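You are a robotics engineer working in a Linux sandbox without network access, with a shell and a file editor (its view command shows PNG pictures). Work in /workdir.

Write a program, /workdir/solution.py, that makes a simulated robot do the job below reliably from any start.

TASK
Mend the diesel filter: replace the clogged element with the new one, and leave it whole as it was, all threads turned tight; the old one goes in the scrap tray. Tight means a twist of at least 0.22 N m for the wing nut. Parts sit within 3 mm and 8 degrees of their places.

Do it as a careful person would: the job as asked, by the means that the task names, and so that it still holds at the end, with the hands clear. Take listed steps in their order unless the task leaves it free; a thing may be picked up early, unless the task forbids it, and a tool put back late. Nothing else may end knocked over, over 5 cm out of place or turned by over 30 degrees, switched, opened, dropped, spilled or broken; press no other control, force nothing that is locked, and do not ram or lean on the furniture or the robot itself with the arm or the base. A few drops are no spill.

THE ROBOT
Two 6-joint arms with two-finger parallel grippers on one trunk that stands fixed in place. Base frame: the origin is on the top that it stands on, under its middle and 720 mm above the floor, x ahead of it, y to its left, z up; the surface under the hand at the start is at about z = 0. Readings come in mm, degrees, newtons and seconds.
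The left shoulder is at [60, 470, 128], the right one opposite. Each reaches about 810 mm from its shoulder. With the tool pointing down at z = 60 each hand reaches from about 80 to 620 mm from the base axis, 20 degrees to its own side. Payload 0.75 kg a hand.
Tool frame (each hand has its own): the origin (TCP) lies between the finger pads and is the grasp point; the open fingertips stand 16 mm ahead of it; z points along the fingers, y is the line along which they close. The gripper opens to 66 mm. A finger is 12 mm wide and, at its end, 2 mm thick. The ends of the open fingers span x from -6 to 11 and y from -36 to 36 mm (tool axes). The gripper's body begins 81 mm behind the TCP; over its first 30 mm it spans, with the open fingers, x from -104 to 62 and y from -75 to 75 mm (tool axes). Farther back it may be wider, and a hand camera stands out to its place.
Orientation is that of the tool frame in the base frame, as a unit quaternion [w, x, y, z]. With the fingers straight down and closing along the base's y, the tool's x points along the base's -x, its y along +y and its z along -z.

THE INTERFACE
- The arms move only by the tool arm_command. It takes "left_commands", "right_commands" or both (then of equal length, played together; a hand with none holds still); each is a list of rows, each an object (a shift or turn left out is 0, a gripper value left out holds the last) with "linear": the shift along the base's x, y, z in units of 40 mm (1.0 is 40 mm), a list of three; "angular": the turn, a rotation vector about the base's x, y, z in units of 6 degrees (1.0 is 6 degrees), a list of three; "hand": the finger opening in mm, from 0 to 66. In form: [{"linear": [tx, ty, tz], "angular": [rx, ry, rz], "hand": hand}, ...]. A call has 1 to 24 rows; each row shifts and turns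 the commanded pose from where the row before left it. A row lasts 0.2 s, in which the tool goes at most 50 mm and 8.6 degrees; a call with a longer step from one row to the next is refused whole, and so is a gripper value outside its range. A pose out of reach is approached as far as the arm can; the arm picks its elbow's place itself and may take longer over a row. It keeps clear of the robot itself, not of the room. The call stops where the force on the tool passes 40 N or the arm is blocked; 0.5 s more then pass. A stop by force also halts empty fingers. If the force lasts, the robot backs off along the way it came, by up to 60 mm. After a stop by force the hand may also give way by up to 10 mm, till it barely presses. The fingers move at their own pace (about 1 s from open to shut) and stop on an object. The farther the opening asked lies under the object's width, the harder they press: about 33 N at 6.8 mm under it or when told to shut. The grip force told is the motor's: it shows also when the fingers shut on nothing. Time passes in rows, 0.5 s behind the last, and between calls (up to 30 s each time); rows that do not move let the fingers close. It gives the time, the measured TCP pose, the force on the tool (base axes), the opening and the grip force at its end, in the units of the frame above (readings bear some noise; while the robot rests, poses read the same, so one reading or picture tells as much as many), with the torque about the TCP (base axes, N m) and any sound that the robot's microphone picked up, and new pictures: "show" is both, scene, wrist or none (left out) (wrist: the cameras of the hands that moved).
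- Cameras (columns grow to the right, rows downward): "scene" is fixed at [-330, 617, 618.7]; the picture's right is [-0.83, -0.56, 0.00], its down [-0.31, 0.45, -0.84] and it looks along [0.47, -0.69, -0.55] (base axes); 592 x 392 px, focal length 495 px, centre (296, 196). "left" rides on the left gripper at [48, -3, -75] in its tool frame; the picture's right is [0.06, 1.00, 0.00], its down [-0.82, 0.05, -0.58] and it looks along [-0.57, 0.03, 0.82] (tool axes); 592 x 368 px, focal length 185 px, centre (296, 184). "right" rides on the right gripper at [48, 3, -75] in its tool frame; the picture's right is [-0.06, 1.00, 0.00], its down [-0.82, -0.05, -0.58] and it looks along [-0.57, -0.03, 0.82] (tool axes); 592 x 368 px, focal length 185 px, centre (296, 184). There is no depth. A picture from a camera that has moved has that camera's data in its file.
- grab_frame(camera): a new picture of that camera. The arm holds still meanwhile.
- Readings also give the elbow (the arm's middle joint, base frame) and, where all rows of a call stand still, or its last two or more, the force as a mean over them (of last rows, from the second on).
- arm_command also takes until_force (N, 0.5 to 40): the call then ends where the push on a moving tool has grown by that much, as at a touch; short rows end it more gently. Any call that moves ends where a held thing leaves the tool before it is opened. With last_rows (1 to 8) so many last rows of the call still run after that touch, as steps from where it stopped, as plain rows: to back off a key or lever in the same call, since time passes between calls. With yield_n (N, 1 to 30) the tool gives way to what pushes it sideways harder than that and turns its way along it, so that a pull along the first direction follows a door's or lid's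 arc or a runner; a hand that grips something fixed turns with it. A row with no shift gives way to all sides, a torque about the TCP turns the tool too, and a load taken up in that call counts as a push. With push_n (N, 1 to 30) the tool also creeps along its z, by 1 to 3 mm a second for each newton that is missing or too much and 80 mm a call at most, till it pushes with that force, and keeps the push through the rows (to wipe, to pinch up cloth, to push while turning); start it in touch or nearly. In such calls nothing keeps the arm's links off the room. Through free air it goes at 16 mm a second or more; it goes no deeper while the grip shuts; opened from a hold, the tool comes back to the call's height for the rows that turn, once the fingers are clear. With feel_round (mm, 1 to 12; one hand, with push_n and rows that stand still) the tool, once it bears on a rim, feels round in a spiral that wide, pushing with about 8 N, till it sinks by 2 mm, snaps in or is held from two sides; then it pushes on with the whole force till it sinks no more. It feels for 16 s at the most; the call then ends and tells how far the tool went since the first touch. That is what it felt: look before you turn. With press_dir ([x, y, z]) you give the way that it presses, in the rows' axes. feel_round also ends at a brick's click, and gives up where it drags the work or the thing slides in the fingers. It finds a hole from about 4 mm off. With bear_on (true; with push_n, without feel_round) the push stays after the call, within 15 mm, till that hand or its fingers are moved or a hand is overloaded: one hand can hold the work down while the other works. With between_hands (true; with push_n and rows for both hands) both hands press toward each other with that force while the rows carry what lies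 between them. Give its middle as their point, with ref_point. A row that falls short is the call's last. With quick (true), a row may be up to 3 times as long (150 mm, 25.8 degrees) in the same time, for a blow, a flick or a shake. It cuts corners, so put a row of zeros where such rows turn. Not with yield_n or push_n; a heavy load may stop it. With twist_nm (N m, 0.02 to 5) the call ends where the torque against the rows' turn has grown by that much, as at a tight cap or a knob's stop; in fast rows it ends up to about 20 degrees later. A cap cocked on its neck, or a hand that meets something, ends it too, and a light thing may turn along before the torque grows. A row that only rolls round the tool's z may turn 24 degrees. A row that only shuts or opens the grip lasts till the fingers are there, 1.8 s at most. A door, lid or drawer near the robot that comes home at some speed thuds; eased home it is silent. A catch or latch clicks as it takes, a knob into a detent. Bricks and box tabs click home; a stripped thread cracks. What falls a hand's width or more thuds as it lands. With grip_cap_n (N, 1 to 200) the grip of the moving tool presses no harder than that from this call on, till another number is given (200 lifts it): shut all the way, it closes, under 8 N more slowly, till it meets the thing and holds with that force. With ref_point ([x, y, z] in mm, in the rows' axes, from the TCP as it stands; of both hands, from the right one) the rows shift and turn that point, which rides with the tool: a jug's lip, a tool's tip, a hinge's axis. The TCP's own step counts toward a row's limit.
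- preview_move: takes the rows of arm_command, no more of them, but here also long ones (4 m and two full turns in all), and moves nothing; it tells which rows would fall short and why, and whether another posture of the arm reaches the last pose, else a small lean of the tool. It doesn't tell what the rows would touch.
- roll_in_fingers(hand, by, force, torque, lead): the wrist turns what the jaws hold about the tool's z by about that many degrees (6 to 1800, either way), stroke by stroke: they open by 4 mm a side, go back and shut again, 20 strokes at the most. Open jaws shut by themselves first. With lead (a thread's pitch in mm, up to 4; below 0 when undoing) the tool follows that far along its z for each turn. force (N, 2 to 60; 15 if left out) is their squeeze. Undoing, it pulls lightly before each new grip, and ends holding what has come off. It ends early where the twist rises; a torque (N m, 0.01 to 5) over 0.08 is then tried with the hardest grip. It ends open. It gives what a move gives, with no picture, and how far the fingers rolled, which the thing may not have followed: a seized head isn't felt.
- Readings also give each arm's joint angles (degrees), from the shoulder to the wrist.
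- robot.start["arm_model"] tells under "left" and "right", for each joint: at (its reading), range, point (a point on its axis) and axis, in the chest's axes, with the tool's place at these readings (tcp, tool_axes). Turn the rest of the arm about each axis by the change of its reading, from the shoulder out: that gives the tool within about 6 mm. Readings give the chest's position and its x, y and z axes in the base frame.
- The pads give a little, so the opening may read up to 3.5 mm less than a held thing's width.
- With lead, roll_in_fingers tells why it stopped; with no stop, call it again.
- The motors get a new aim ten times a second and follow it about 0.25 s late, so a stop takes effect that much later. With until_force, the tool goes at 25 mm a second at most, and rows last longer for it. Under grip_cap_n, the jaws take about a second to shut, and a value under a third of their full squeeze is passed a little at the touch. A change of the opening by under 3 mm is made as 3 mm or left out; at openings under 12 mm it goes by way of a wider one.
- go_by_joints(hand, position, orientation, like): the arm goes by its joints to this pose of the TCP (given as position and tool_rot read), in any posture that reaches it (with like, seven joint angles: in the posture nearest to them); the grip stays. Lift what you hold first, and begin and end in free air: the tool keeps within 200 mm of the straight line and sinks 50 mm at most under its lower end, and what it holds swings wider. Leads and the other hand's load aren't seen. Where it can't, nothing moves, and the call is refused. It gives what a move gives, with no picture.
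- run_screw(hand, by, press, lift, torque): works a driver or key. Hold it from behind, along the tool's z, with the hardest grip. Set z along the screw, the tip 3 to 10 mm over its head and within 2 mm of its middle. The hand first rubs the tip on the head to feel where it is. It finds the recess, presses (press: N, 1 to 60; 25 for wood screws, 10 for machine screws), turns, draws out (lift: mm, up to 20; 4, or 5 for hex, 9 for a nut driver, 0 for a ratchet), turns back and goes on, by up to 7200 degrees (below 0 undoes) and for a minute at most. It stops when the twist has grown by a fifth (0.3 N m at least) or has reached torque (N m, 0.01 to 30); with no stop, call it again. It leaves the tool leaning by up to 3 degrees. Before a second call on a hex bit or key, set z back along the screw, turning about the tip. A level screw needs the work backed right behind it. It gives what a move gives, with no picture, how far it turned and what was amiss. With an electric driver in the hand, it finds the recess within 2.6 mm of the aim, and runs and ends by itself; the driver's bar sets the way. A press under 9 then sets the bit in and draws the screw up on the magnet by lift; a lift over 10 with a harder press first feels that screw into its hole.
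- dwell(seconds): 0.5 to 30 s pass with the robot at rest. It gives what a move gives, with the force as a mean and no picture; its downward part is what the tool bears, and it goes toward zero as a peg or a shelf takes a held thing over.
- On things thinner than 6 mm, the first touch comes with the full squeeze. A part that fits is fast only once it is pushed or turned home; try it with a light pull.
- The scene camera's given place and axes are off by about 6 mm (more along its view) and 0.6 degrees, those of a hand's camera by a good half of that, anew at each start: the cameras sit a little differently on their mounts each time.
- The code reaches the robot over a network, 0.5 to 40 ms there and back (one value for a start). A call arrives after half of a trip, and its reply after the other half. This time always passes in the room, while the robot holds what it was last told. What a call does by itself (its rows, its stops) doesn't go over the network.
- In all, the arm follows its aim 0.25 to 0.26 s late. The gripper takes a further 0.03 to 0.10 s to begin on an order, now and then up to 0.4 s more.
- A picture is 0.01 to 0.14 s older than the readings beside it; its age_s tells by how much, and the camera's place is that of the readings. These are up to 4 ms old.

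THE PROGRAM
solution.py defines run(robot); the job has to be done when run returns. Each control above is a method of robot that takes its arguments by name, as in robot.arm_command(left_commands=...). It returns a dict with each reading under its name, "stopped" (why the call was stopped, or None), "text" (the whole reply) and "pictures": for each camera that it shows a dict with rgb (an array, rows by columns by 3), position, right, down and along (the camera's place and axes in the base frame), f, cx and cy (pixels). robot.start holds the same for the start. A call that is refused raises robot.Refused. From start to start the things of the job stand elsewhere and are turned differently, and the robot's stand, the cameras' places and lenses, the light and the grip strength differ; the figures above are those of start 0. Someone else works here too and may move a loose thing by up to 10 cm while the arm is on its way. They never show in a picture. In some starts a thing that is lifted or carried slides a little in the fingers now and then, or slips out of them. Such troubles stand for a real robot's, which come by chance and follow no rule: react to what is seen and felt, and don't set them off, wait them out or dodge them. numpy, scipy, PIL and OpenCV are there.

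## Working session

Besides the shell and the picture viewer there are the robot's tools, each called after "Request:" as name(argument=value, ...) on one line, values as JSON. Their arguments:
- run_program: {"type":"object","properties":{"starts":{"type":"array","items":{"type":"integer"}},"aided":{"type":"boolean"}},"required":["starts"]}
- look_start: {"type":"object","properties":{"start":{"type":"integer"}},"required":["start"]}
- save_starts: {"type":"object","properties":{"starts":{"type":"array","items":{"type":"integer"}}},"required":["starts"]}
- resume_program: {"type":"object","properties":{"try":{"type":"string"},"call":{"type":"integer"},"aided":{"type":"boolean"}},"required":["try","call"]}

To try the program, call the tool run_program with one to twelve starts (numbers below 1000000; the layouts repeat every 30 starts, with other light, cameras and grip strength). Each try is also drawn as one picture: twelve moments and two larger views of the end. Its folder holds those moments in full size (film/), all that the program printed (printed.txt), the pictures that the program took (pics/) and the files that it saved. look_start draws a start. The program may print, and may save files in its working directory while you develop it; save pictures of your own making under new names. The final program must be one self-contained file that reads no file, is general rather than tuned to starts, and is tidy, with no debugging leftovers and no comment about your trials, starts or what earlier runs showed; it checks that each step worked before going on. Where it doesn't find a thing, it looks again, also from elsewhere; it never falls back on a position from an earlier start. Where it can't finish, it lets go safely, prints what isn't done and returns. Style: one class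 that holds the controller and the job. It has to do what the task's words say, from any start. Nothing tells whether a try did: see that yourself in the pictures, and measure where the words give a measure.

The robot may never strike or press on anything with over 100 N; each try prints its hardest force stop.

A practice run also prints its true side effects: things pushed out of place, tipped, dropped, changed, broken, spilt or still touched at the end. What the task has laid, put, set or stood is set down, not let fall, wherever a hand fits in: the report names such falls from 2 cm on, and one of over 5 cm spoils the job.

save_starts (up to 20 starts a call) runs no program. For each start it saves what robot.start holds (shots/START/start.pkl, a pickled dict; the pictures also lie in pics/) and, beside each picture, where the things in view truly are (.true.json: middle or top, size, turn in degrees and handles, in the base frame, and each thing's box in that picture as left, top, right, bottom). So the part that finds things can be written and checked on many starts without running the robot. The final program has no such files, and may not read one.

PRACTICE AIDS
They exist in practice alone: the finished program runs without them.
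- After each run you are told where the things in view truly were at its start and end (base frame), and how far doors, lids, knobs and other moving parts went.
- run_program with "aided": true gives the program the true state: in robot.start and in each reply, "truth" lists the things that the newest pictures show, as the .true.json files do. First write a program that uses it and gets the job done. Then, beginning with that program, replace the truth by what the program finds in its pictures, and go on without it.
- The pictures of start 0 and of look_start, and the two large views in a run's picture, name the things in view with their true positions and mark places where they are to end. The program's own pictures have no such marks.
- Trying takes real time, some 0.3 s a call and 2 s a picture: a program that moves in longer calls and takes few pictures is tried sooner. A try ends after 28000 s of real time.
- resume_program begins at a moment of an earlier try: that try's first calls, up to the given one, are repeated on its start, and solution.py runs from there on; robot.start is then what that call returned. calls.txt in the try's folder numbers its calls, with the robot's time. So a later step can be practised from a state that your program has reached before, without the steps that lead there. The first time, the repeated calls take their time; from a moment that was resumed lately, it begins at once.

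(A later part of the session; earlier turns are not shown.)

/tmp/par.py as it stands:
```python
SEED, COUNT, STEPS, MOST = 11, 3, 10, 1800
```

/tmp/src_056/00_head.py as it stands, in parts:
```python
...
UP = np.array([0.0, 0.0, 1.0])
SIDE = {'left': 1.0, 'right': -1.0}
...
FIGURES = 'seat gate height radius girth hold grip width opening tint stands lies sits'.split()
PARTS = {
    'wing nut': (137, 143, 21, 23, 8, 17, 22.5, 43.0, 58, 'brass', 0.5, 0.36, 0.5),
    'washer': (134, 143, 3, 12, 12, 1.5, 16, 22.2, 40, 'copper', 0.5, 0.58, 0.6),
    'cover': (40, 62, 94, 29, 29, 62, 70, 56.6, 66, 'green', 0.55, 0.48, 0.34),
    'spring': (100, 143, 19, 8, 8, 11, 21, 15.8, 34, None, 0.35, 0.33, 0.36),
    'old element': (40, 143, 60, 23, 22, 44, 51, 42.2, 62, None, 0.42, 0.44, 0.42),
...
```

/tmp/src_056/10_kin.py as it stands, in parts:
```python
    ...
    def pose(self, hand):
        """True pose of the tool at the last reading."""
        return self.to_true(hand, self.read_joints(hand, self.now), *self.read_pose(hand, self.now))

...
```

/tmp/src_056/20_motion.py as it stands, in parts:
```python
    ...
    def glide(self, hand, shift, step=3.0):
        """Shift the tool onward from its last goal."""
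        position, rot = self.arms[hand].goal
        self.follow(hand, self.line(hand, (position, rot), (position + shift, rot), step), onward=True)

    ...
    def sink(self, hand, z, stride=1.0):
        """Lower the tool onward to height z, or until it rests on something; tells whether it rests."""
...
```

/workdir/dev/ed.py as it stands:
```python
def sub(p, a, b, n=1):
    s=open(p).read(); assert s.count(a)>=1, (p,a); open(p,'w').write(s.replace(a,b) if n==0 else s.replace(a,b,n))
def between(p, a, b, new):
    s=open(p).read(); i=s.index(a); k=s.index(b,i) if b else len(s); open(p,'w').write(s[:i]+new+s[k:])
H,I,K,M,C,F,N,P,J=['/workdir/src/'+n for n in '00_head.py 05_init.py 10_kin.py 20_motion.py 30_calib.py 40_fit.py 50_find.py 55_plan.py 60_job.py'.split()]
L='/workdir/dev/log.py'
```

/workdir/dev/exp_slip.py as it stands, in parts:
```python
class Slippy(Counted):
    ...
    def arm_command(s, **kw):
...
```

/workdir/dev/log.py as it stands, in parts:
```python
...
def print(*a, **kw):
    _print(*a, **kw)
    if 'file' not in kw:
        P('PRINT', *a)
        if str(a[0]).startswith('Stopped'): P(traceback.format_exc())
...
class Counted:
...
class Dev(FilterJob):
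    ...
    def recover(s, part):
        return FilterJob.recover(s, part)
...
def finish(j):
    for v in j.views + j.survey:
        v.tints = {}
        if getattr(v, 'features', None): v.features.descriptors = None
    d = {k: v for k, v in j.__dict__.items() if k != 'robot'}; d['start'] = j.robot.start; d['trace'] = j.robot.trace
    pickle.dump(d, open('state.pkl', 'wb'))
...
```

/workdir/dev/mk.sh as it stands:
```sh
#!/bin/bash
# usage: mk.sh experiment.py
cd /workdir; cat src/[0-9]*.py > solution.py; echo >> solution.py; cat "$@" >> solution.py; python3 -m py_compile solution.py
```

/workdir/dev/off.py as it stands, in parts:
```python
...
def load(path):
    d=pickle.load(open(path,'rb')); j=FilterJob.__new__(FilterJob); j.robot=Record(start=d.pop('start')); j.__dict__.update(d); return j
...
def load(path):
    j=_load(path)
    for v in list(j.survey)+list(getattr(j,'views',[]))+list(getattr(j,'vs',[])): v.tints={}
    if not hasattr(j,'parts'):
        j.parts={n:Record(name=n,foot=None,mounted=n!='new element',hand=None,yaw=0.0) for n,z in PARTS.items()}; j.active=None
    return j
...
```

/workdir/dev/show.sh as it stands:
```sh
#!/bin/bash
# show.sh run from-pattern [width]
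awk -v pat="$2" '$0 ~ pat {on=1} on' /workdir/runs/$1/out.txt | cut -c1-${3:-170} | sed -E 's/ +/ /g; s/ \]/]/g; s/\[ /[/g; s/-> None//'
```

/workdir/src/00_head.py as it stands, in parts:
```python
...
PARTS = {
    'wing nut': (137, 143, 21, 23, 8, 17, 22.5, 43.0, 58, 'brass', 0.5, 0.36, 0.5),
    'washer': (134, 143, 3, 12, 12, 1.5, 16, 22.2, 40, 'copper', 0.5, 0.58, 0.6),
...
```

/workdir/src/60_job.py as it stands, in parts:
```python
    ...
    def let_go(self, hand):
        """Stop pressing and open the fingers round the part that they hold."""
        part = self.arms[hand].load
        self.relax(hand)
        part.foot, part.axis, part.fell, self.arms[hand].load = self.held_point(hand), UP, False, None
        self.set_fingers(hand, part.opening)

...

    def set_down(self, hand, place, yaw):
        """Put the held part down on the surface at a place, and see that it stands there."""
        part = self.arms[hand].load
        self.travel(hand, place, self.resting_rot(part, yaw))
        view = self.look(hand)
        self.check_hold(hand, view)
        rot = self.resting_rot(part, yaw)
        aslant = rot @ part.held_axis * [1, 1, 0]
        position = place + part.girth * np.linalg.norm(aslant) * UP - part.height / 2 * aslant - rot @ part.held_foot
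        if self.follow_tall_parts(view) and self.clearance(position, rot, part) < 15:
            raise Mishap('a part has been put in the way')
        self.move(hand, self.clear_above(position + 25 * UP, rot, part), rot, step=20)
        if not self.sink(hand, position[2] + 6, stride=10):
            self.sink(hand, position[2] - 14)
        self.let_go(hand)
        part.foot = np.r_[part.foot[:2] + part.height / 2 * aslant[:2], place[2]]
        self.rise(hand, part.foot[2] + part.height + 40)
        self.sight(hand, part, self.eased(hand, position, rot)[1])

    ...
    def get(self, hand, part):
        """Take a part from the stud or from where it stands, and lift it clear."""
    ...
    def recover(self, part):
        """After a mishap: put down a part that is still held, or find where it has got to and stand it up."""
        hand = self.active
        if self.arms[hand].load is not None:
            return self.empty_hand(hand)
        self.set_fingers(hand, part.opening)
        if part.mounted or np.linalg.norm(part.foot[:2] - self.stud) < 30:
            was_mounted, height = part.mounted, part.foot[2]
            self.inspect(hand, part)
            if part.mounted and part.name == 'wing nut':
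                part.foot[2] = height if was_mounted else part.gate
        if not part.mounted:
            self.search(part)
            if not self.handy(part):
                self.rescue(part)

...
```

```bash
cd /workdir; dev/show.sh 057_start510 'DROP strip.cover' 260 | grep -E "DROP|PRINT|^ ?> (recover|rescue|strip|scrap|mount|fasten|set_down|take_off|empty)|HELD|let_go|handy|inspect ->|examined|changes|!!|plan_rescue|guesses" | cut -c1-150 | head -30; grep -E "view" runs/057_start510/out.txt | tail -1; echo; dev/show.sh 057_start515 'DROP strip.cover' 260 | grep -E "DROP|PRINT|^ ?> (recover|rescue|strip|scrap|mount|fasten|set_down|take_off|empty)|HELD|let_go|handy|inspect ->|examined|changes|!!|plan_rescue|guesses" | cut -c1-150 | head -70
```

```text
DROP strip(cover) [279.5, 273.9, 236.5]
PRINT Trying again: the cover has left the fingers.
> recover (cover) [call 833, 1245 s]
 changes [192. 400.] [146. 418.] [238. 418.] [230. 368.] TRUE ([213.0, 456.0, 45.0], 148)
 examined ([192. 400.], (0, 9), 39.17) -> 0.95
 examined ([238. 418.], (0, 9), 39.17) -> 1.05
 examined ([230. 368.], (0), 39.17) -> 0.73
 examined ([319.12 335.01], (0), 39.17) -> 0.16
 handy (cover) -> False 
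 > rescue (cover) [call 912, 1364 s]
 plan_rescue (cover) -> (521.66, left, R, [238.85 431.67 38.], [-0.67 0.74 0.]) 
 !! call 927 ["left hand out of reach, approached as far as the arm can: row 5 (row 5: the arm would meet the robot's body; short by 3.0 mm and 0.0 de
PRINT Trying again: the left arm did not get there: out of reach.
> recover (cover) [call 927, 1393 s]
 changes TRUE ([213.0, 456.0, 45.0], 148)
 examined ([238.85 431.67], (0, 9), 39.17) -> 0.84
 guesses 0.82 [209. 461.] L9 lies; 0.82 [215. 456.] L9 lies; 0.81 [214. 455.] L9 lies; 0.80 [215. 455.] L9 lies
 examined ([209.05 461.47], (0, 9), 14) -> 0.74
 guesses 0.99 [344. 191.] L0 lies; 0.94 [222. 449.] L9 lies; 0.85 [203. 451.] L9 up; 0.85 [217. 466.] L9 lies; 0.84 [203. 452.] L9 up
 examined ([344.4 191.2], (0, 9), 14) -> 0.50
 examined ([222.4 449.4], (0, 9), 14) -> 0.79
 examined ([202.6 451.2], (0, 9), 14) -> 0.73
 guesses 0.92 [229. 450.] L9 up; 0.92 [229. 450.] L9 up; 0.74 [217. 446.] L0 up; 0.72 [203. 463.] L0 up; 0.66 [264. 429.] L9 up
 guesses 1.05 [160. 415.] L9 up; 0.79 [188. 453.] L9 up; 0.79 [188. 453.] L9 up
 examined ([159.8 414.8], (0, 9), 14) -> 0.26
 examined ([188.2 453.], (0, 9), 14) -> 0.61
 guesses 
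 guesses 
 guesses 
 guesses 
      view 149 call 1329 tcp [  33.01 -334.13  189.81] | head [153, 61, 72] y-85 t0; new [90, 302, 39] y-43 t0; spring [153, 61, 110] y-85 t0; cover [213, 456, 45] y114 t148; washer [225, 268, 2] y-7 t0; nut [232, 200, 11] y158 t0; clo [153, 61, 70] y-85 t0

DROP strip(cover) [224.3, -147.5, 146.3]
PRINT Trying again: the cover has left the fingers.
> recover (cover) [call 1233, 2049 s]
PRINT Trying again: the right arm did not get there: stopped in row 1 (right hand): the force on the tool passed its limit at 40 N (the readings are f
> recover (cover) [call 1234, 2050 s]
 changes [204. -150.] [250. -132.] [156. -160.] [242. -182.] TRUE ([222.0, -143.0, 47.0], 0)
 examined ([204. -150.], (0), 39.17) -> 1.50
 handy (cover) -> True 
> strip (cover) [call 1257, 2081 s]
> strip (spring) [call 1263, 2092 s]
 > take_off (left, spring) [call 1263, 2092 s]
 > set_down (left, [284. 360. 0.], -86.14) [call 1278, 2113 s]
 HELD spring thought 168.9 true 168.0 tilt 1
 let_go (left)  | n2 at [285.52 360.17 22.63] F [-0.4, 0.9, -0.2] w 33.7 g 0
> scrap (old element) [call 1303, 2143 s]
 > take_off (right, old element) [call 1303, 2143 s]
 HELD old element thought 169.6 true 170.0 tilt 0
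 > set_down (right, [90. -225. 4.], 128.04) [call 1320, 2168 s]
 HELD old element thought 168.8 true 170.0 tilt 0
 let_go (right)  | n2 at [89.76 -223.95 52.08] F [-1.2, -4.1, -0.7] w 62.2 g 0
> mount (new element) [call 1353, 2201 s]
 HELD new element thought 165.5 true 165.0 tilt 0
 let_go (left)  | n2 at [164.12 29.18 91.19] F [-0.7, 2.5, -0.6] w 61.7 g 0
 inspect -> True 
> mount (spring) [call 1431, 2285 s]
 HELD spring thought 168.7 true 170.0 tilt 0
 let_go (left)  | n2 at [164.22 29.23 118.56] F [-0.5, -0.2, 0.0] w 33.7 g 0
 inspect -> True 
> mount (cover) [call 1494, 2351 s]
DROP mount(cover) [224.3, -148.1, 98.2]
PRINT Trying again: the cover has shifted in the fingers.
> recover (cover) [call 1520, 2384 s]
 > empty_hand (right) [call 1520, 2384 s]
 > set_down (right, [224. -144. 0.], 63.32) [call 1520, 2384 s]
 HELD cover thought 168.1 true 135.0 tilt 0
 let_go (right)  | n2 at [229.08 -136.91 103.28] F [-0.8, -1.1, 0.2] w 65.7 g 0
> mount (cover) [call 1534, 2398 s]
 HELD cover thought 165.0 true 165.0 tilt 0
 let_go (right)  | n2 at [161. 29.87 109.18] F [1.8, 9.4, 1.0] w 65.9 g 0
 inspect -> True 
> mount (washer) [call 1610, 2476 s]
 HELD washer thought 170.3 true 172.0 tilt 0
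 let_go (left)  | n2 at [162.84 29.82 151.53] F [0.3, 2.9, -0.3] w 39.8 g 0
 inspect -> True 
> fasten (wing nut) [call 1667, 2534 s]
 HELD wing nut thought 167.6 true 169.0 tilt 0
PRINT , line 260, in command
```

```bash
cd /workdir; ls runs/057_start513; grep -rl "dropped" runs/*/*.txt runs/*/*.json 2>/dev/null | head; grep -n -B3 -A3 -E "thud" runs/057_start513/out.txt | cut -c1-200; for s in 510 511 512 514 515; do echo $s; grep -E "thud|^DROP" runs/057_start$s/out.txt | cut -c1-80; done
```

```text
calls.txt
film
film.png
out.txt
pics
printed.txt
solution.py
state.pkl
143-      sink (right, 109.92) -> False | n4 at [127.2   34.49 109.88] F [0.4, 1.0, 2.5] w 66.0 g 0
144-      shut_on (right, cover) -> None | n1 at [127.24  34.53 107.61] F [0.2, -1.4, 1.6] w 57.3 g 27
145-  > set_down (right, [ 224. -120.    0.], 49.90) [call 269, 353 s]
146:      !! call 272 ['heard: thud']
147-DROP strip(cover) [227.7, -116.3, 239.4]
148-PRINT Trying again: the cover has left the fingers.
149-> recover (cover) [call 275, 361 s]
--
296-      sink (right, 69.92) -> False | n4 at [210.36 -96.59  69.39] F [0.2, 0.8, 1.5] w 66.0 g 0
297-      shut_on (right, cover) -> None | n1 at [211.08 -96.77  68.84] F [1.1, 1.0, 9.0] w 57.3 g 27
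298-  > find_tip (right, R) [call 584, 718 s]
299:      !! call 586 ['heard: thud']
300-DROP mount(cover) [183.5, -49.4, 239.2]
301-PRINT Trying again: the cover has left the fingers.
302-> recover (cover) [call 589, 725 s]
510
      !! call 191 ['heard: thud']
DROP strip(wing nut) [234.9, 194.0, 152.4]
      !! call 765 ['heard: thud, thud']
DROP strip(washer) [227.8, 287.4, 189.7]
      !! call 830 ['heard: thud, thud']
DROP strip(cover) [279.5, 273.9, 236.5]
511
DROP strip(wing nut) [247.2, -246.3, 23.6]
DROP scrap(old element) [222.9, -52.8, 152.4]
      !! call 706 ['heard: thud']
DROP fasten(wing nut) [248.1, -245.3, 146.4]
512
DROP scrap(old element) [140.5, -29.6, 187.0]
      !! call 492 ['heard: thud']
DROP mount(spring) [286.1, -91.0, 114.0]
      !! call 623 ['heard: thud']
DROP mount(cover) [294.0, -363.0, 197.8]
514
      !! call 300 ['heard: thud']
DROP strip(spring) [185.2, 217.0, 191.1]
      !! call 607 ['heard: thud']
DROP mount(cover) [287.0, -41.5, 200.8]
DROP mount(washer) [14.4, 162.3, 97.6]
515
DROP strip(washer) [171.0, 56.1, 185.4]
      !! call 1230 ['heard: thud']
DROP strip(cover) [224.3, -147.5, 146.3]
DROP mount(cover) [224.3, -148.1, 98.2]
```

View /workdir/runs/057_start513/film.png

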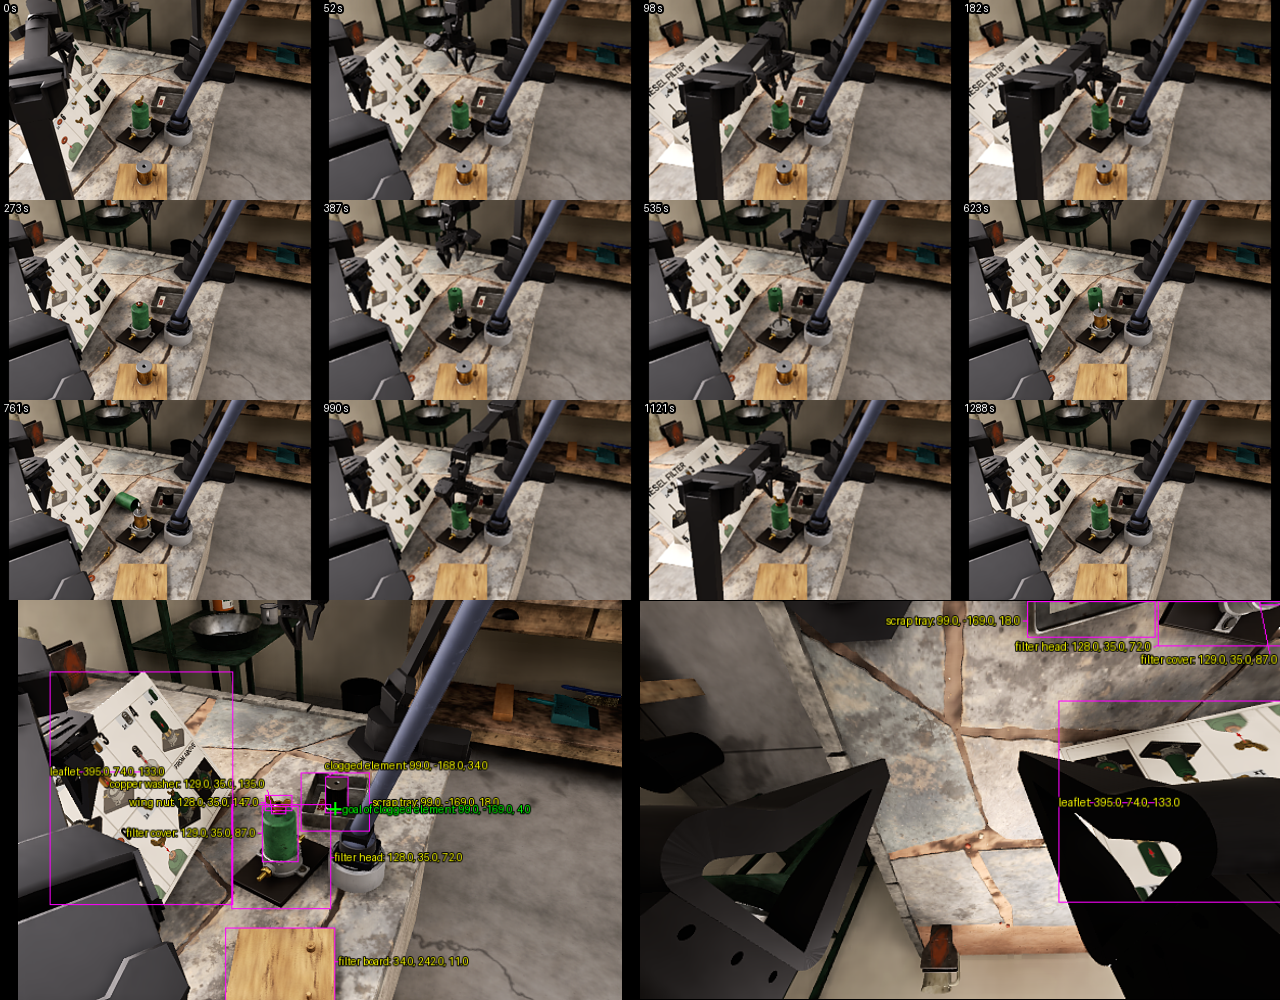

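```bash
cd /workdir; dev/show.sh 057_start515 'DROP strip.washer' 260 | grep -E "DROP|PRINT|handy|inspect ->|examined|changes|!!|plan_rescue|guesses|shut_on" | cut -c1-150 | head -60; grep -o "washer \[[^]]*\] y-\?[0-9]* t[0-9]*" runs/057_start515/out.txt | uniq -c | head
```

```text
DROP strip(washer) [171.0, 56.1, 185.4]
PRINT Trying again: the washer has left the fingers.
 changes [436. 404.] [48. 418.] [394. 402.] [160. 334.] TRUE ([159.0, 31.0, 136.0], 0)
 examined ([436. 404.], (0, 9), 18) -> 0.31
 examined ([394. 402.], (0, 9), 18) -> -0.27
 examined ([160. 334.], (0, 9), 18) -> 0.32
 examined ([246.41 288.11], (0), 18) -> 0.32
 guesses 0.98 [204. 210.] L9 lies; 0.87 [262. 408.] L0 lies; 0.87 [223. 354.] L0 lies; 0.82 [222. 361.] L0 lies; 0.82 [217. 323.] L0 lies
 examined ([203.61 210.31], (0), 14) -> 0.28
 examined ([262.01 407.51], (0, 9), 14) -> 0.27
 examined ([223.01 354.31], (0), 14) -> 0.07
 guesses 0.99 [259. 418.] L0 lies; 0.93 [213. 355.] L0 lies; 0.87 [251. 401.] L0 lies; 0.81 [299. 453.] L0 lies; 0.78 [215. 351.] L0 lies
 examined ([251. 401.4], (0, 9), 14) -> 0.40
 examined ([299. 453.2], (0, 9), 14) -> 0.53
 guesses 0.92 [228. 373.] L0 lies; 0.87 [221. 292.] L0 lies; 0.82 [221. 322.] L0 lies; 0.73 [217. 285.] L0 lies; 0.65 [201. 196.] L0 lies
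 examined ([228.4 372.8], (0), 14) -> 0.48
 examined ([220.6 292.4], (0), 14) -> 0.23
 examined ([220.6 322.2], (0), 14) -> 0.27
 guesses 0.93 [225. 104.] L0 lies; 0.93 [119. 162.] L0 lies; 0.93 [139. 109.] L0 lies; 0.90 [112. 162.] L0 lies; 0.88 [246. 90.] L0 lies
 examined ([225. 104.], (0, 9), 14) -> 0.55
 examined ([118.6 162.4], (0, 9), 14) -> 0.72
 examined ([139.4 109.2], (0, 9), 14) -> 0.94
 guesses 0.85 [234. 104.] L0 lies; 0.82 [252. 92.] L0 lies; 0.77 [180. 112.] L0 lies; 0.76 [221. 309.] L0 lies; 0.75 [175. 203.] L9 lies
 examined ([251.8 92.4], (0), 14) -> 0.52
 examined ([180.4 111.8], (0, 9), 14) -> 0.81
 examined ([220.6 309.], (0), 14) -> 0.32
 guesses 0.88 [61. 325.] L0 lies; 0.85 [17. 355.] L0 lies; 0.68 [85. 327.] L0 lies; 0.68 [123. 335.] L0 lies; 0.62 [15. 348.] L0 lies
 examined ([60.8 324.8], (0, 9), 14) -> 0.77
 examined ([16.6 354.6], (0, 9), 14) -> 0.91
 examined ([85.4 327.4], (0, 9), 14) -> 0.63
 examined ([123. 335.2], (0, 9), 14) -> 0.72
 handy (washer) -> False 
 plan_rescue (washer) -> (548.89, left, R, [126.36 104.11 12.], [-0.1 0.99 0.]) 
PRINT Trying again: the fingers did not shut on the washer.
 changes [204. 20.] [434. 418.] [382. 368.] [388. 412.] TRUE ([160.0, 30.0, 136.0], 0)
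 examined ([126.36 104.11], (0, 9), 18) -> 0.72
 examined ([204. 20.], (0, 9, 13), 18) -> 0.79
 examined ([434. 418.], (0, 9), 18) -> 0.44
 examined ([382. 368.], (0), 18) -> 0.27
 examined ([388. 412.], (0, 9), 18) -> -0.42
 guesses 1.49 [162. 31.] L134 up; 1.05 [151. 165.] L0 lies; 1.01 [222. 96.] L9 lies; 1.01 [233. -15.] L9 lies; 0.99 [233. -16.] L9 lies
 examined ([162.22 30.63], (134), 14) -> 1.50
 handy (washer) -> False 
 plan_rescue (washer) -> (238.27, left, R, [162.58 29.84 134.], [0. 0. 1.]) 
 shut_on (left, washer)  | n1 at [163.28 29.74 143.65] F [0.3, -1.7, 7.0] w 22.8 g 28
 shut_on (right, cover)  | n1 at [161.52 29.66 109.27] F [-1.1, -4.6, 1.2] w 57.1 g 28
 !! call 1230 ['heard: thud']
DROP strip(cover) [224.3, -147.5, 146.3]
PRINT Trying again: the cover has left the fingers.
PRINT Trying again: the right arm did not get there: stopped in row 1 (right hand): the force on the tool passed its limit at 40 N (the readings are f
 changes [204. -150.] [250. -132.] [156. -160.] [242. -182.] TRUE ([222.0, -143.0, 47.0], 0)
 examined ([204. -150.], (0), 39.17) -> 1.50
 handy (cover) -> True 
 shut_on (left, spring)  | n1 at [163.4 29.86 120.31] F [-0.2, -0.6, 6.6] w 15.8 g 28
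 shut_on (right, old element)  | n1 at [162.65 30.43 88.45] F [0.7, 0.5, 4.5] w 43.3 g 28
 shut_on (left, new element)  | n1 at [77.96 300.92 59.14] F [-0.6, -0.1, 5.5] w 41.9 g 28
 inspect -> True 
 shut_on (left, spring)  | n1 at [285.37 359.6 20.15] F [1.8, -1.7, 5.0] w 15.7 g 28
 inspect -> True 
 shut_on (right, cover)  | n1 at [224.73 -143.98 68.52] F [-0.5, -1.5, 2.1] w 57.1 g 28
      3 washer [160, 31, 135] y-85 t0
      3 washer [160, 31, 136] y-85 t0
      1 washer [160, 30, 136] y-85 t0
      7 washer [160, 31, 136] y-85 t0
     84 washer [159, 31, 136] y-84 t0
     21 washer [160, 30, 136] y-85 t0
      1 washer [246, 289, 180] y-79 t0
     33 washer [245, 290, 2] y-81 t0
      1 washer [159, 33, 173] y-83 t0
      4 washer [160, 31, 136] y-84 t0
```

```bash
cd /workdir; f() { dev/show.sh $1 "$2" 400 | awk '/view [0-9]+ call/ {match($0,/nut \[[^]]*\] y-?[0-9]+ t[0-9]+/); s=substr($0,RSTART,RLENGTH); if (s!=p) print "   TRUE", s; p=s; next} {print}' | grep -E "TRUE|DROP|PRINT|plan_rescue|shut_on|HELD|parking|^ ?pose|fit_held|sink.*True|> strip" | grep -v changes| cut -c1-140; }; f 057_start510 'DROP strip.wing' | head -78; echo; f 057_start511 'DROP fasten' | head -48
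```

```text
DROP strip(wing nut) [234.9, 194.0, 152.4]
PRINT Trying again: the wing nut has left the fingers.
   TRUE nut [244, 165, 7] y-165 t118
 pose 1.51 [250.4 165.2] L0 axis [0.21 -0.98 0.]
 plan_rescue (wing nut) -> (322.78, left, R, [248.22 175.47 8.], [0.21 -0.98 0.]) 
 sink (left, 11.07) -> True | n6 at [250.17 161.68 17.37] F [0.0, 1.4, 7.5] w 57.9 g 0
 shut_on (left, wing nut)  | n1 at [249.08 162.98 17.96] F [0.4, -0.7, 0.4] w 43.4 g 30
 parking_spot (left, wing nut, 44.00, True) -> (122.48, [260. 252. 0.], -92.48) | n0 at [248.52 163.03 190.25] F [-0.1, -0.9, -3.8] w 43.4 g
 HELD wing nut thought 178.1 true 165.0 tilt 114
   TRUE nut [256, 248, 177] y-1 t114
 sink (left, 3.96) -> True | n8 at [260.67 254.65 17.92] F [-1.1, -0.4, 9.0] w 43.4 g 30
   TRUE nut [255, 250, 7] y-1 t118
 pose 1.73 [260.7 250.3] L0 axis [0. 1. 0.]
PRINT Trying again: the wing nut does not stand where it should.
 pose 1.57 [260.7 250.3] L0 axis [0. 1. 0.]
 plan_rescue (wing nut) -> (36.64, left, R, [260.68 239.83 8.], [0. 1. 0.]) 
 sink (left, 9.68) -> True | n2 at [260.84 264.48 19.44] F [-3.1, 4.1, 12.3] w 57.5 g 0
 shut_on (left, wing nut)  | n1 at [261.27 264.89 19.67] F [1.5, -0.3, 0.0] w 43.4 g 30
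 parking_spot (left, wing nut, -36.00, False) -> (184.48, [236. 192. 0.], 77.32) | n0 at [261.21 265.42 189.41] F [-0.4, 0.1, -3.0] w 43.4 g
 HELD wing nut thought 163.5 true 159.0 tilt 36
   TRUE nut [230, 184, 173] y167 t36
 sink (left, 14.11) -> True | n7 at [238.13 199.21 29.71] F [-0.9, -1.0, 8.1] w 43.4 g 30
   TRUE nut [225, 172, 7] y158 t118
 pose 0.51 [234.2 191.5] L0 axis [0.95 -0.31 0.]
PRINT Trying again: the wing nut does not stand where it should.
 pose 1.43 [231.8 172.3] L0 axis [-0.41 -0.91 0.]
 plan_rescue (wing nut) -> (696.42, left, R, [236.07 181.87 8.], [-0.41 -0.91 0.]) 
 sink (left, 11.07) -> True | n5 at [230.54 168.2 17.1] F [1.2, 1.6, 9.5] w 58.0 g 0
 shut_on (left, wing nut)  | n1 at [230.24 167.49 17.98] F [0.2, 2.1, 1.1] w 43.4 g 30
 parking_spot (left, wing nut, 44.00, True) -> (122.48, [260. 252. 0.], -92.48) | n0 at [229.91 168.04 190.14] F [1.5, -1.2, -4.0] w 43.4 g 
 HELD wing nut thought 179.2 true 166.0 tilt 117
   TRUE nut [255, 246, 178] y0 t117
PRINT Trying again: the wing nut has left the fingers.
   TRUE nut [254, 252, 7] y2 t118
 pose 1.51 [259.6 252.4] L0 axis [-0.1 0.99 0.]
 plan_rescue (wing nut) -> (48.28, left, R, [260.7 241.96 8.], [-0.1 0.99 0.]) 
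 sink (left, 9.68) -> True | n3 at [258.44 265.54 19.25] F [-3.5, 6.7, 12.5] w 57.2 g 0
 shut_on (left, wing nut)  | n1 at [259.07 265.4 19.78] F [0.0, 0.2, -0.2] w 43.4 g 30
 parking_spot (left, wing nut, -36.00, False) -> (184.48, [236. 192. 0.], 77.32) | n0 at [259.16 265.57 189.37] F [0.8, 0.0, -2.8] w 43.4 g 
 HELD wing nut thought 165.3 true 160.0 tilt 38
   TRUE nut [229, 184, 174] y167 t38
 sink (left, 12.58) -> True | n6 at [238.36 198.63 28.5] F [-1.0, -0.7, 8.2] w 43.4 g 30
   TRUE nut [225, 179, 8] y158 t90
 pose 1.18 [230.7 183.7] L0 axis [-0.21 -0.98 0.]
PRINT Trying again: the wing nut does not stand where it should.
 pose 1.75 [230.7 178.9] L0 axis [-0.41 -0.91 0.]
 plan_rescue (wing nut) -> (1057.73, left, R, [235.01 188.47 8.], [-0.41 -0.91 0.]) 
 sink (left, 21.47) -> True | n5 at [225.69 163.63 106.9] F [0.6, 0.1, 14.9] w 58.0 g 0
PRINT Trying again: the fingers met something beside the wing nut.
 pose 1.80 [231.4 178.9] L0 axis [-0.41 -0.91 0.]
 plan_rescue (wing nut) -> (1085.02, left, R, [235.68 188.46 8.], [-0.41 -0.91 0.]) 
 sink (left, 11.07) -> True | n6 at [230.45 175.79 17.43] F [-0.4, 2.3, 7.5] w 57.6 g 0
 shut_on (left, wing nut)  | n1 at [230.86 174.47 17.51] F [-2.8, 3.3, 0.2] w 41.9 g 30
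 parking_spot (left, wing nut, 44.00, True) -> (122.48, [260. 252. 0.], -92.48) | n0 at [230.8 174.55 188.89] F [-0.2, -1.7, -3.7] w 41.7 g 
 HELD wing nut thought 178.9 true 165.0 tilt 90
   TRUE nut [256, 248, 179] y1 t90
 sink (left, 3.52) -> True | n7 at [260.25 256.55 17.4] F [-2.3, 0.3, 8.9] w 41.6 g 29
   TRUE nut [255, 252, 8] y1 t90
 pose 1.60 [260.2 252.3] L0 axis [0. 1. 0.]
PRINT Trying again: the wing nut does not stand where it should.
 pose 1.44 [260.2 252.3] L0 axis [0. 1. 0.]
 plan_rescue (wing nut) -> (36.67, left, R, [260.23 241.83 8.], [0. 1. 0.]) 
 sink (left, 9.68) -> True | n2 at [260.14 266.38 19.74] F [-2.0, 4.2, 9.7] w 57.1 g 0
 shut_on (left, wing nut)  | n1 at [259.47 266.21 21.98] F [0.4, -0.8, 3.6] w 41.9 g 28
PRINT Trying again: the wing nut has left the fingers.
   TRUE nut [252, 247, 7] y24 t118
 pose 1.57 [256.9 248.] L0 axis [-0.41 0.91 0.]
 plan_rescue (wing nut) -> (192.22, left, R, [261.21 238.43 8.], [-0.41 0.91 0.]) 
 sink (left, 9.68) -> True | n3 at [252.12 259.71 19.28] F [-3.6, 4.7, 10.3] w 57.3 g 0
 shut_on (left, wing nut)  | n1 at [252.76 257.49 19.2] F [0.5, 0.2, 2.3] w 43.4 g 30
 parking_spot (left, wing nut, -36.00, False) -> (184.48, [236. 192. 0.], 77.32) | n0 at [253.58 258.53 190.61] F [0.2, -0.5, -3.4] w 43.4 g
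 HELD wing nut thought 167.8 true 163.0 tilt 37
   TRUE nut [230, 184, 176] y167 t37
 sink (left, 9.74) -> True | n4 at [238.43 200.63 26.8] F [0.3, 0.3, 7.6] w 43.4 g 30
   TRUE nut [232, 200, 11] y158 t0
 pose 1.57 [237.7 199.5] L0 axis [0. 0. 1.]
> strip (wing nut) [call 749, 1120 s]
> strip (washer) [call 754, 1128 s]

DROP fasten(wing nut) [248.1, -245.3, 146.4]
PRINT Trying again: the wing nut has left the fingers.
   TRUE nut [275, -256, 7] y-122 t118
 pose 1.11 [276. -254.8] L0 axis [0.91 -0.41 0.]
 pose 0.19 [233.9 -220.] L0 axis [0. 0. 1.]
 pose 1.21 [278.4 -254.8] L0 axis [0.87 -0.5 0.]
 plan_rescue (wing nut) -> (297.73, right, R, [269.31 -249.55 8.], [0.87 -0.5 0.]) 
 sink (right, 11.07) -> True | n6 at [280.9 -256.22 17.15] F [-0.4, 1.1, 9.1] w 58.3 g 1
 shut_on (right, wing nut)  | n1 at [280.41 -256. 18.15] F [-1.3, -0.6, 0.3] w 43.4 g 33
 parking_spot (right, wing nut, 44.00, True) -> (153.38, [248. -252. 0.], 94.23) | n0 at [279.31 -255.27 188.7] F [0.0, 0.2, -3.3] w 43.4 g 
 HELD wing nut thought 178.9 true 166.0 tilt 117
   TRUE nut [245, -253, 178] y-178 t117
 sink (right, 4.15) -> True | n7 at [249.02 -254.78 17.53] F [-0.8, 0.9, 8.7] w 43.4 g 33
   TRUE nut [245, -255, 7] y-178 t118
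 pose 1.27 [247.7 -252.4] L0 axis [-0. -1. 0.]
PRINT Trying again: the wing nut does not stand where it should.
 pose 1.22 [247.7 -253.6] L0 axis [0.1 -0.99 0.]
 plan_rescue (wing nut) -> (81.71, right, R, [246.56 -243.17 8.], [0.1 -0.99 0.]) 
 sink (right, 9.68) -> True | n3 at [249.24 -267.86 19.56] F [-2.6, -8.4, 17.7] w 58.6 g 2
PRINT Trying again: the fingers did not shut on the wing nut.
   TRUE nut [224, -248, 7] y173 t118
 pose 1.23 [228.6 -246.8] L0 axis [-0.21 -0.98 0.]
 plan_rescue (wing nut) -> (297.36, right, R, [230.74 -236.5 8.], [-0.21 -0.98 0.]) 
 sink (right, 9.68) -> True | n2 at [225.89 -258.82 19.76] F [-2.2, -4.7, 11.2] w 58.0 g 0
 shut_on (right, wing nut)  | n1 at [225.29 -257.72 20.42] F [0.8, 0.9, 0.6] w 43.4 g 33
PRINT Trying again: the wing nut has left the fingers.
   TRUE nut [222, -262, 11] y162 t0
 pose 1.43 [225.8 -259.] L0 axis [0. 0. 1.]
 pose 1.53 [225.7 -258.8] L0 axis [0. 0. 1.]
 shut_on (right, wing nut)  | n1 at [226.78 -258.94 20.7] F [1.0, 1.0, 7.8] w 42.2 g 33
 HELD wing nut thought 166.8 true 167.0 tilt 0
   TRUE nut [218, -54, 178] y-173 t0
 fit_held (view, wing nut) -> ([-0.39 0.42 21.07], [-0.01 0. -1.], 0.90) 
 sink (right, 158.07, 1.00) -> True | n8 at [221.7 -49.87 162.27] F [0.0, 1.2, 9.2] w 42.2 g 32
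   TRUE nut [220, -53, 152] y8 t0
 shut_on (right, wing nut)  | n1 at [221.2 -50.67 164.08] F [0.9, 4.5, 0.5] w 42.8 g 33
   TRUE nut [220, -53, 152] y-172 t0
 shut_on (right, wing nut)  | n1 at [221.51 -50.94 163.45] F [0.9, 1.4, 4.3] w 42.8 g 33
   TRUE nut [220, -53, 151] y8 t0
 shut_on (right, wing nut)  | n1 at [221.38 -50.13 161.35] F [-1.2, -2.5, 5.0] w 42.5 g 33
   TRUE nut [220, -53, 150] y-173 t0
 shut_on (right, wing nut)  | n1 at [221.3 -50.46 162.97] F [2.8, 6.7, -0.6] w 43.1 g 34
   TRUE nut [220, -53, 150] y8 t0
 shut_on (right, wing nut)  | n1 at [221.19 -50.56 164.28] F [2.7, 7.0, 1.2] w 43.4 g 33
   TRUE nut [220, -54, 149] y-173 t0
 shut_on (right, wing nut)  | n1 at [221.21 -50.46 160.58] F [-2.0, -2.9, 3.2] w 42.8 g 33
   TRUE nut [220, -54, 149] y13 t0
 shut_on (right, wing nut)  | n1 at [221.39 -51.37 162.57] F [0.3, 1.0, 6.0] w 43.4 g 33
```

```bash
cd /workdir; python3 - <<'E'
exec(open('/workdir/dev/off.py').read())
j=load('/workdir/runs/057_start510/state.pkl')
for t in j.trace:
    if t['stack'] and 'set_down' in t['stack'][-1] and '236.' in t['stack'][-1] and t['n']<420 and 'left_position' in t: print(t['n'],t['tool'],t['rows'],t['left_position'],t['left_force'],t['left_gripper_width'],t['left_gripper_force'])
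E
sed -n '325,332p' runs/057_start510/calls.txt | cut -c1-150; cat dev/exp_resume.py
```

```text
186 arm_command 1 [157.5, 66.3, 186.7] [2.4, -7.7, 1.4] 42.4 30.0
187 go_by_joints 0 [157.4, 66.4, 186.7] [0.9, -7.4, 1.2] 42.4 29.3
188 arm_command 22 [234.0, 194.7, 187.8] [2.7, -5.1, 0.8] 40.3 29.7
189 arm_command 1 [233.9, 194.7, 187.8] [2.6, -4.9, 0.8] 40.3 30.0
191 arm_command 2 [234.9, 194.0, 152.4] [0.4, -0.6, 1.9] 56.3 0.1
192 arm_command 1 [234.3, 194.1, 151.3] [-0.1, -0.5, 1.6] 0.0 23.0
193 arm_command 6 [234.5, 194.0, 45.3] [0.6, -0.7, 2.1] 0.0 23.7
194 dwell 0 [234.5, 194.0, 44.8] [0.4, 0.2, 2.7] 0.0 23.7
325 go_by_joints 0 [256.5, 265.0, 188.1] [1.3, -1.2, -2.9] 43.4 30.0
326 arm_command 24 [241.4, 216.9, 187.8] [-1.1, 3.4, -2.1] 43.4 30.1
327 arm_command 13 [232.6, 193.3, 187.7] [3.1, -3.3, 1.0] 43.4 29.8
328 arm_command 1 [232.0, 193.5, 187.4] [4.4, -2.7, 0.1] 43.4 29.9
330 arm_command 7 [232.0, 200.0, 52.2] [0.4, -0.5, 2.2] 43.4 29.2
331 arm_command 5 [233.0, 199.9, 41.8] [0.5, -0.4, 2.5] 43.4 30.0
332 arm_command 5 [231.7, 200.5, 33.3] [1.5, 0.5, 3.0] 43.4 30.0
333 arm_command 1 [231.8, 200.5, 31.8] [0.5, 0.4, 1.8] 43.4 29.7
334 arm_command 1 [232.2, 200.4, 30.6] [0.5, 0.3, 2.5] 43.4 29.5
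335 arm_command 1 [232.1, 200.4, 29.6] [-0.2, 0.5, 1.4] 43.4 29.8
336 arm_command 1 [232.1, 200.4, 29.4] [0.6, 0.6, 1.8] 43.4 30.1
337 arm_command 1 [232.1, 199.8, 29.1] [-0.7, 0.3, 4.2] 43.4 29.4
338 arm_command 1 [232.1, 199.3, 29.0] [-0.7, -0.7, 6.2] 43.4 29.5
339 arm_command 1 [231.9, 198.2, 28.6] [-0.9, -1.0, 8.1] 43.4 29.8
340 arm_command 1 [233.4, 198.0, 29.1] [0.3, -0.3, -2.4] 43.4 30.1
341 arm_command 1 [234.1, 197.2, 29.7] [0.0, 0.1, -3.4] 58.4 0.1
342 arm_command 6 [234.3, 197.9, 59.3] [-0.2, -0.7, -3.6] 58.4 0.1
343 arm_command 6 [235.7, 193.5, 73.8] [-1.4, 3.8, -0.5] 58.4 0.1
344 arm_command 1 [236.1, 193.6, 73.9] [-2.1, 3.9, -0.9] 58.4 0.0
325 461.4 s go_by_joints
326 466.8 s arm_command
327 469.9 s arm_command
328 470.6 s arm_command
329 470.6 s grab_frame
330 472.6 s arm_command
331 474.1 s arm_command
332 475.6 s arm_command
def run(robot):
    d = pickle.load(open(STATE, 'rb'))
    j = Dev.__new__(Dev); j.robot = Counted(robot); j.now = robot.start; j.matches = []; j.views = []; j.names = []; j.snaps = {}; j.robot.job = j
    j.__dict__.update(pickle.loads(d['snaps'][CALL])); j.ground = d['ground']; j.survey = d['survey']; j.names = []; j.depth = 0
    for n, p in j.parts.items(): p.__dict__.update(zip(FIGURES, PARTS[n]))
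    try:
        for step, name in STEPS: j.persist(getattr(j, step), j.parts[name])
        j.withdraw()
    except Exception: P(traceback.format_exc()); print(traceback.format_exc()[-300:])
    finish(j)
```

```bash
cd /workdir; cat > solution.py <<'E'
import numpy as np
from scipy.spatial.transform import Rotation
def run(robot):
    w,x,y,z=robot.start['left_tool_rot']; R=Rotation.from_quat([x,y,z,w]).as_matrix()
    d=-R[:,2]*[1,1,0]; d/=np.linalg.norm(d)
    def go(shift,tag,**kw):
        row={'linear':list(np.array(shift)/40)}
        if 'hand' in kw: row['hand']=kw.pop('hand')
        r=robot.arm_command(left_commands=[row],show='wrist',**kw)
        t=[t for t in r.get('truth',[]) if t['name']=='wing nut']
        print(tag,r['left_position'],r['left_force'],r['left_gripper_width'],r['left_gripper_force'],t and (t[0]['centre'],t[0]['tilt']))
    go([0,0,0],'start')
    for k in range(6): go(2.5*d+[0,0,-0.5],'drag')
    go([0,0,0],'cap',grip_cap_n=6,hand=0.0)
    for k in range(6): go(2.5*d+[0,0,-0.2],'light')
    go([0,0,0],'open',hand=58.0)
E
```

```text
(no output)
```

Request:
resume_program(try="057_start510", call=339, aided=true)

```text
start 510: the program ran to its end; ended at 493 s after 15 calls; force stops 0; side effects: none; picture: runs/058_start510/film.png
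truly, at the start (base frame, mm): filter head middle [153.0, 61.0, 72.0], turned -85.0 degrees; new element middle [90.0, 302.0, 39.0], turned -43.0 degrees; filter cover middle [153.0, 61.0, 87.0], turned -85.0 degrees; copper washer middle [153.0, 61.0, 135.0], turned -85.0 degrees; wing nut middle [153.0, 61.0, 147.0], turned -85.0 degrees; scrap top [108.0, -226.0, 4.0], turned -114.0 degrees; leaflet middle [401.0, 20.0, 133.0], turned -95.0 degrees; scrap tray middle [108.0, -226.0, 18.0], turned -114.0 degrees; filter board middle [79.0, 291.0, 11.0], turned -77.0 degrees; pebble middle [600.0, -127.0, 5.0], turned 53.0 degrees; thick short bolt middle [452.0, 469.0, 11.0], turned 67.0 degrees
truly, at the end (base frame, mm): filter head middle [153.0, 61.0, 72.0], turned -85.0 degrees; new element middle [90.0, 302.0, 39.0], turned -43.0 degrees; filter cover middle [153.0, 61.0, 87.0], turned -85.0 degrees; copper washer middle [153.0, 61.0, 136.0], turned -85.0 degrees; wing nut middle [243.0, 225.0, 7.0], turned 152.0 degrees; scrap top [108.0, -226.0, 4.0], turned -114.0 degrees; filter board middle [79.0, 291.0, 11.0], turned -77.0 degrees; leaflet middle [401.0, 20.0, 133.0], turned -95.0 degrees; thick short bolt middle [452.0, 469.0, 11.0], turned 67.0 degrees; scrap tray middle [108.0, -226.0, 18.0], turned -114.0 degrees; thin short bolt middle [478.0, 505.0, 9.0], turned 105.0 degrees; big nut middle [469.0, 521.0, 9.0], turned -70.0 degrees; ball stud middle [544.0, 512.0, 16.0], turned to -0.0 degrees (shut 0.0, open 22.0); ball joint middle [580.0, 497.0, 14.0], turned 122.0 degrees; parts tray middle [618.0, 466.0, 14.0], turned -51.0 degrees
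truly, parts that move: ball stud turns from 0 (shut) to 22 (open) degrees: -0 at the start, -0 to -0 on the way, -0 at the end
start [232.0, 198.1, 28.6] [-1.5, -0.5, 7.8] 43.4 29.8 ([230.0, 191.0, 13.0], 43)
drag [231.9, 198.1, 28.6] [-0.6, -3.2, 7.9] 43.4 29.7 ([230.0, 191.0, 13.0], 43)
drag [232.2, 199.0, 28.7] [-0.5, -3.7, 9.8] 43.4 30.1 ([231.0, 191.0, 13.0], 41)
drag [232.7, 200.0, 28.6] [0.3, -4.5, 9.7] 43.4 30.0 ([231.0, 192.0, 13.0], 38)
drag [233.4, 201.3, 28.8] [-0.7, -3.7, 11.8] 43.4 29.4 ([231.0, 193.0, 13.0], 35)
drag [235.1, 206.0, 27.8] [-0.4, -1.0, 11.7] 43.6 29.6 ([233.0, 196.0, 12.0], 19)
drag [236.7, 210.9, 25.8] [-0.3, 0.2, 7.9] 43.4 30.0 ([234.0, 199.0, 11.0], 2)
cap [236.4, 212.0, 25.2] [0.9, -1.2, 5.0] 43.9 7.3 ([234.0, 200.0, 11.0], 0)
light [236.6, 212.5, 25.0] [0.5, -2.7, 4.7] 44.1 8.1 ([234.0, 200.0, 11.0], 1)
light [238.1, 215.8, 24.1] [-1.5, -1.8, 4.8] 44.2 5.3 ([235.0, 202.0, 12.0], 10)
light [239.1, 218.9, 23.4] [0.5, -1.7, 3.4] 44.3 5.6 ([235.0, 204.0, 12.0], 19)
light [240.1, 221.8, 22.6] [0.3, -1.1, 2.6] 44.2 5.7 ([236.0, 206.0, 13.0], 29)
light [240.8, 225.2, 21.5] [1.6, -1.4, 2.1] 44.2 5.5 ([237.0, 209.0, 13.0], 40)
light [240.8, 227.5, 20.9] [1.1, -2.0, 0.1] 44.2 5.7 ([237.0, 210.0, 13.0], 46)
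open [240.7, 228.9, 20.2] [0.1, 0.3, 0.8] 58.1 0.0 ([243.0, 225.0, 7.0], 118)
```

```bash
cd /workdir; python3 - <<'E'
exec(open('dev/ed.py').read())
sub(H,"'wing nut': (137, 143, 21, 23, 8, 17, 22.5,","'wing nut': (137, 143, 21, 23, 8, 14.5, 22.5,")
sub(J,'''            self.sink(hand, position[2] - 14)
        self.let_go(hand)
''','''            self.sink(hand, position[2] - 14)
        if part.name == 'wing nut' and 0.05 < np.linalg.norm(aslant) < 0.5:
            self.drag(hand, -aslant / np.linalg.norm(aslant))
        self.let_go(hand)
''')
sub(J,'''    def set_down(self, hand, place, yaw):
''','''    def drag(self, hand, way):
        """Draw a tilted part a little way over the table: its foot stays behind, so it swings upright in the pads."""
        start = self.pose(hand)[0]
        for _ in range(10):
            if (self.pose(hand)[0] - start) @ way < 6.5:
                self.glide(hand, 1.8 * way - 0.4 * UP)

    def set_down(self, hand, place, yaw):
''')
sub(J,"np.linalg.norm(part.foot[:2] - self.stud) < 30:","np.linalg.norm(part.foot[:2] - self.stud) < 70:")
E
cat > dev/exp_drop.py <<'E'
def run(robot):
    d = pickle.load(open(STATE, 'rb')); t = [t for t in d['trace'] if t['n'] == CALL][0]
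    j = Dev.__new__(Dev); j.robot = Counted(robot); j.now = robot.start; j.matches = []; j.views = []; j.names = []; j.snaps = {}; j.robot.job = j
    j.__dict__.update(pickle.loads(d['snaps'][max(k for k in d['snaps'] if k < CALL)])); j.ground = d['ground']; j.survey = d['survey']; j.names = []; j.depth = 0
    for n, p in j.parts.items(): p.__dict__.update(zip(FIGURES, PARTS[n]))
    s = [s for s in d['scenes'] if s.call > CALL][0]; j.before = s.before; j.stud = s.stud; j.active = HAND; part = j.parts[s.name]
    for h in SIDE: j.arms[h].aim = t['aims'][h]; j.arms[h].goal = j.pose(h)
    part.foot, part.fell, part.mounted = np.r_[j.pose(HAND)[0][:2], 0], True, False; j.tried = []
    for k in range(8):
        try: j.recover(part); break
        except Mishap as m: print('again', m)
    finish(j)
E
echo "STATE, CALL, HAND = '/workdir/runs/057_start510/state.pkl', 194, 'left'" > /tmp/par.py; dev/mk.sh dev/log.py dev/exp_drop.py /tmp/par.py; grep -n -A2 -E "^DROP (fasten|strip.wing)" runs/057_start511/out.txt runs/055_start241/out.txt | grep recover; grep -E " dwell" runs/057_start511/calls.txt runs/055_start241/calls.txt
```

```text
runs/057_start511/out.txt-349-> recover (wing nut) [call 709, 816 s]
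runs/055_start241/out.txt-124-> recover (wing nut) [call 201, 256 s]
runs/057_start511/calls.txt:345 433.1 s dwell
runs/057_start511/calls.txt:709 816.4 s dwell
runs/057_start511/calls.txt:963 1206.7 s dwell
runs/055_start241/calls.txt:201 256.5 s dwell
runs/055_start241/calls.txt:1154 1835.7 s dwell
```

Request:
resume_program(try="057_start510", call=194, aided=true)

```text
start 510: the program ran to its end; ended at 600 s after 214 calls; force stops 0; side effects: none; picture: runs/059_start510/film.png
truly, at the start (base frame, mm): filter head middle [153.0, 61.0, 72.0], turned -85.0 degrees; new element middle [90.0, 302.0, 39.0], turned -43.0 degrees; filter cover middle [153.0, 61.0, 87.0], turned -85.0 degrees; copper washer middle [153.0, 61.0, 135.0], turned -85.0 degrees; wing nut middle [153.0, 61.0, 147.0], turned -85.0 degrees; scrap top [108.0, -226.0, 4.0], turned -114.0 degrees; leaflet middle [401.0, 20.0, 133.0], turned -95.0 degrees; scrap tray middle [108.0, -226.0, 18.0], turned -114.0 degrees; filter board middle [79.0, 291.0, 11.0], turned -77.0 degrees; pebble middle [600.0, -127.0, 5.0], turned 53.0 degrees; thick short bolt middle [452.0, 469.0, 11.0], turned 67.0 degrees
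truly, at the end (base frame, mm): filter head middle [153.0, 61.0, 72.0], turned -85.0 degrees; new element middle [90.0, 302.0, 39.0], turned -43.0 degrees; filter cover middle [153.0, 61.0, 87.0], turned -85.0 degrees; copper washer middle [153.0, 61.0, 136.0], turned -85.0 degrees; wing nut middle [233.0, 201.0, 11.0], turned 166.0 degrees; scrap top [108.0, -226.0, 4.0], turned -114.0 degrees; filter board middle [79.0, 291.0, 11.0], turned -77.0 degrees; leaflet middle [401.0, 20.0, 133.0], turned -95.0 degrees; scrap tray middle [108.0, -226.0, 18.0], turned -114.0 degrees; thick short bolt middle [452.0, 469.0, 11.0], turned 67.0 degrees; thin short bolt middle [478.0, 505.0, 9.0], turned 105.0 degrees; big nut middle [469.0, 521.0, 9.0], turned -70.0 degrees; ball stud middle [544.0, 512.0, 16.0], turned to -0.0 degrees (shut 0.0, open 22.0)
truly, parts that move: ball stud turns from 0 (shut) to 22 (open) degrees: -0 at the start, -0 to -0 on the way, -0 at the end
again the wing nut does not stand where it should
```

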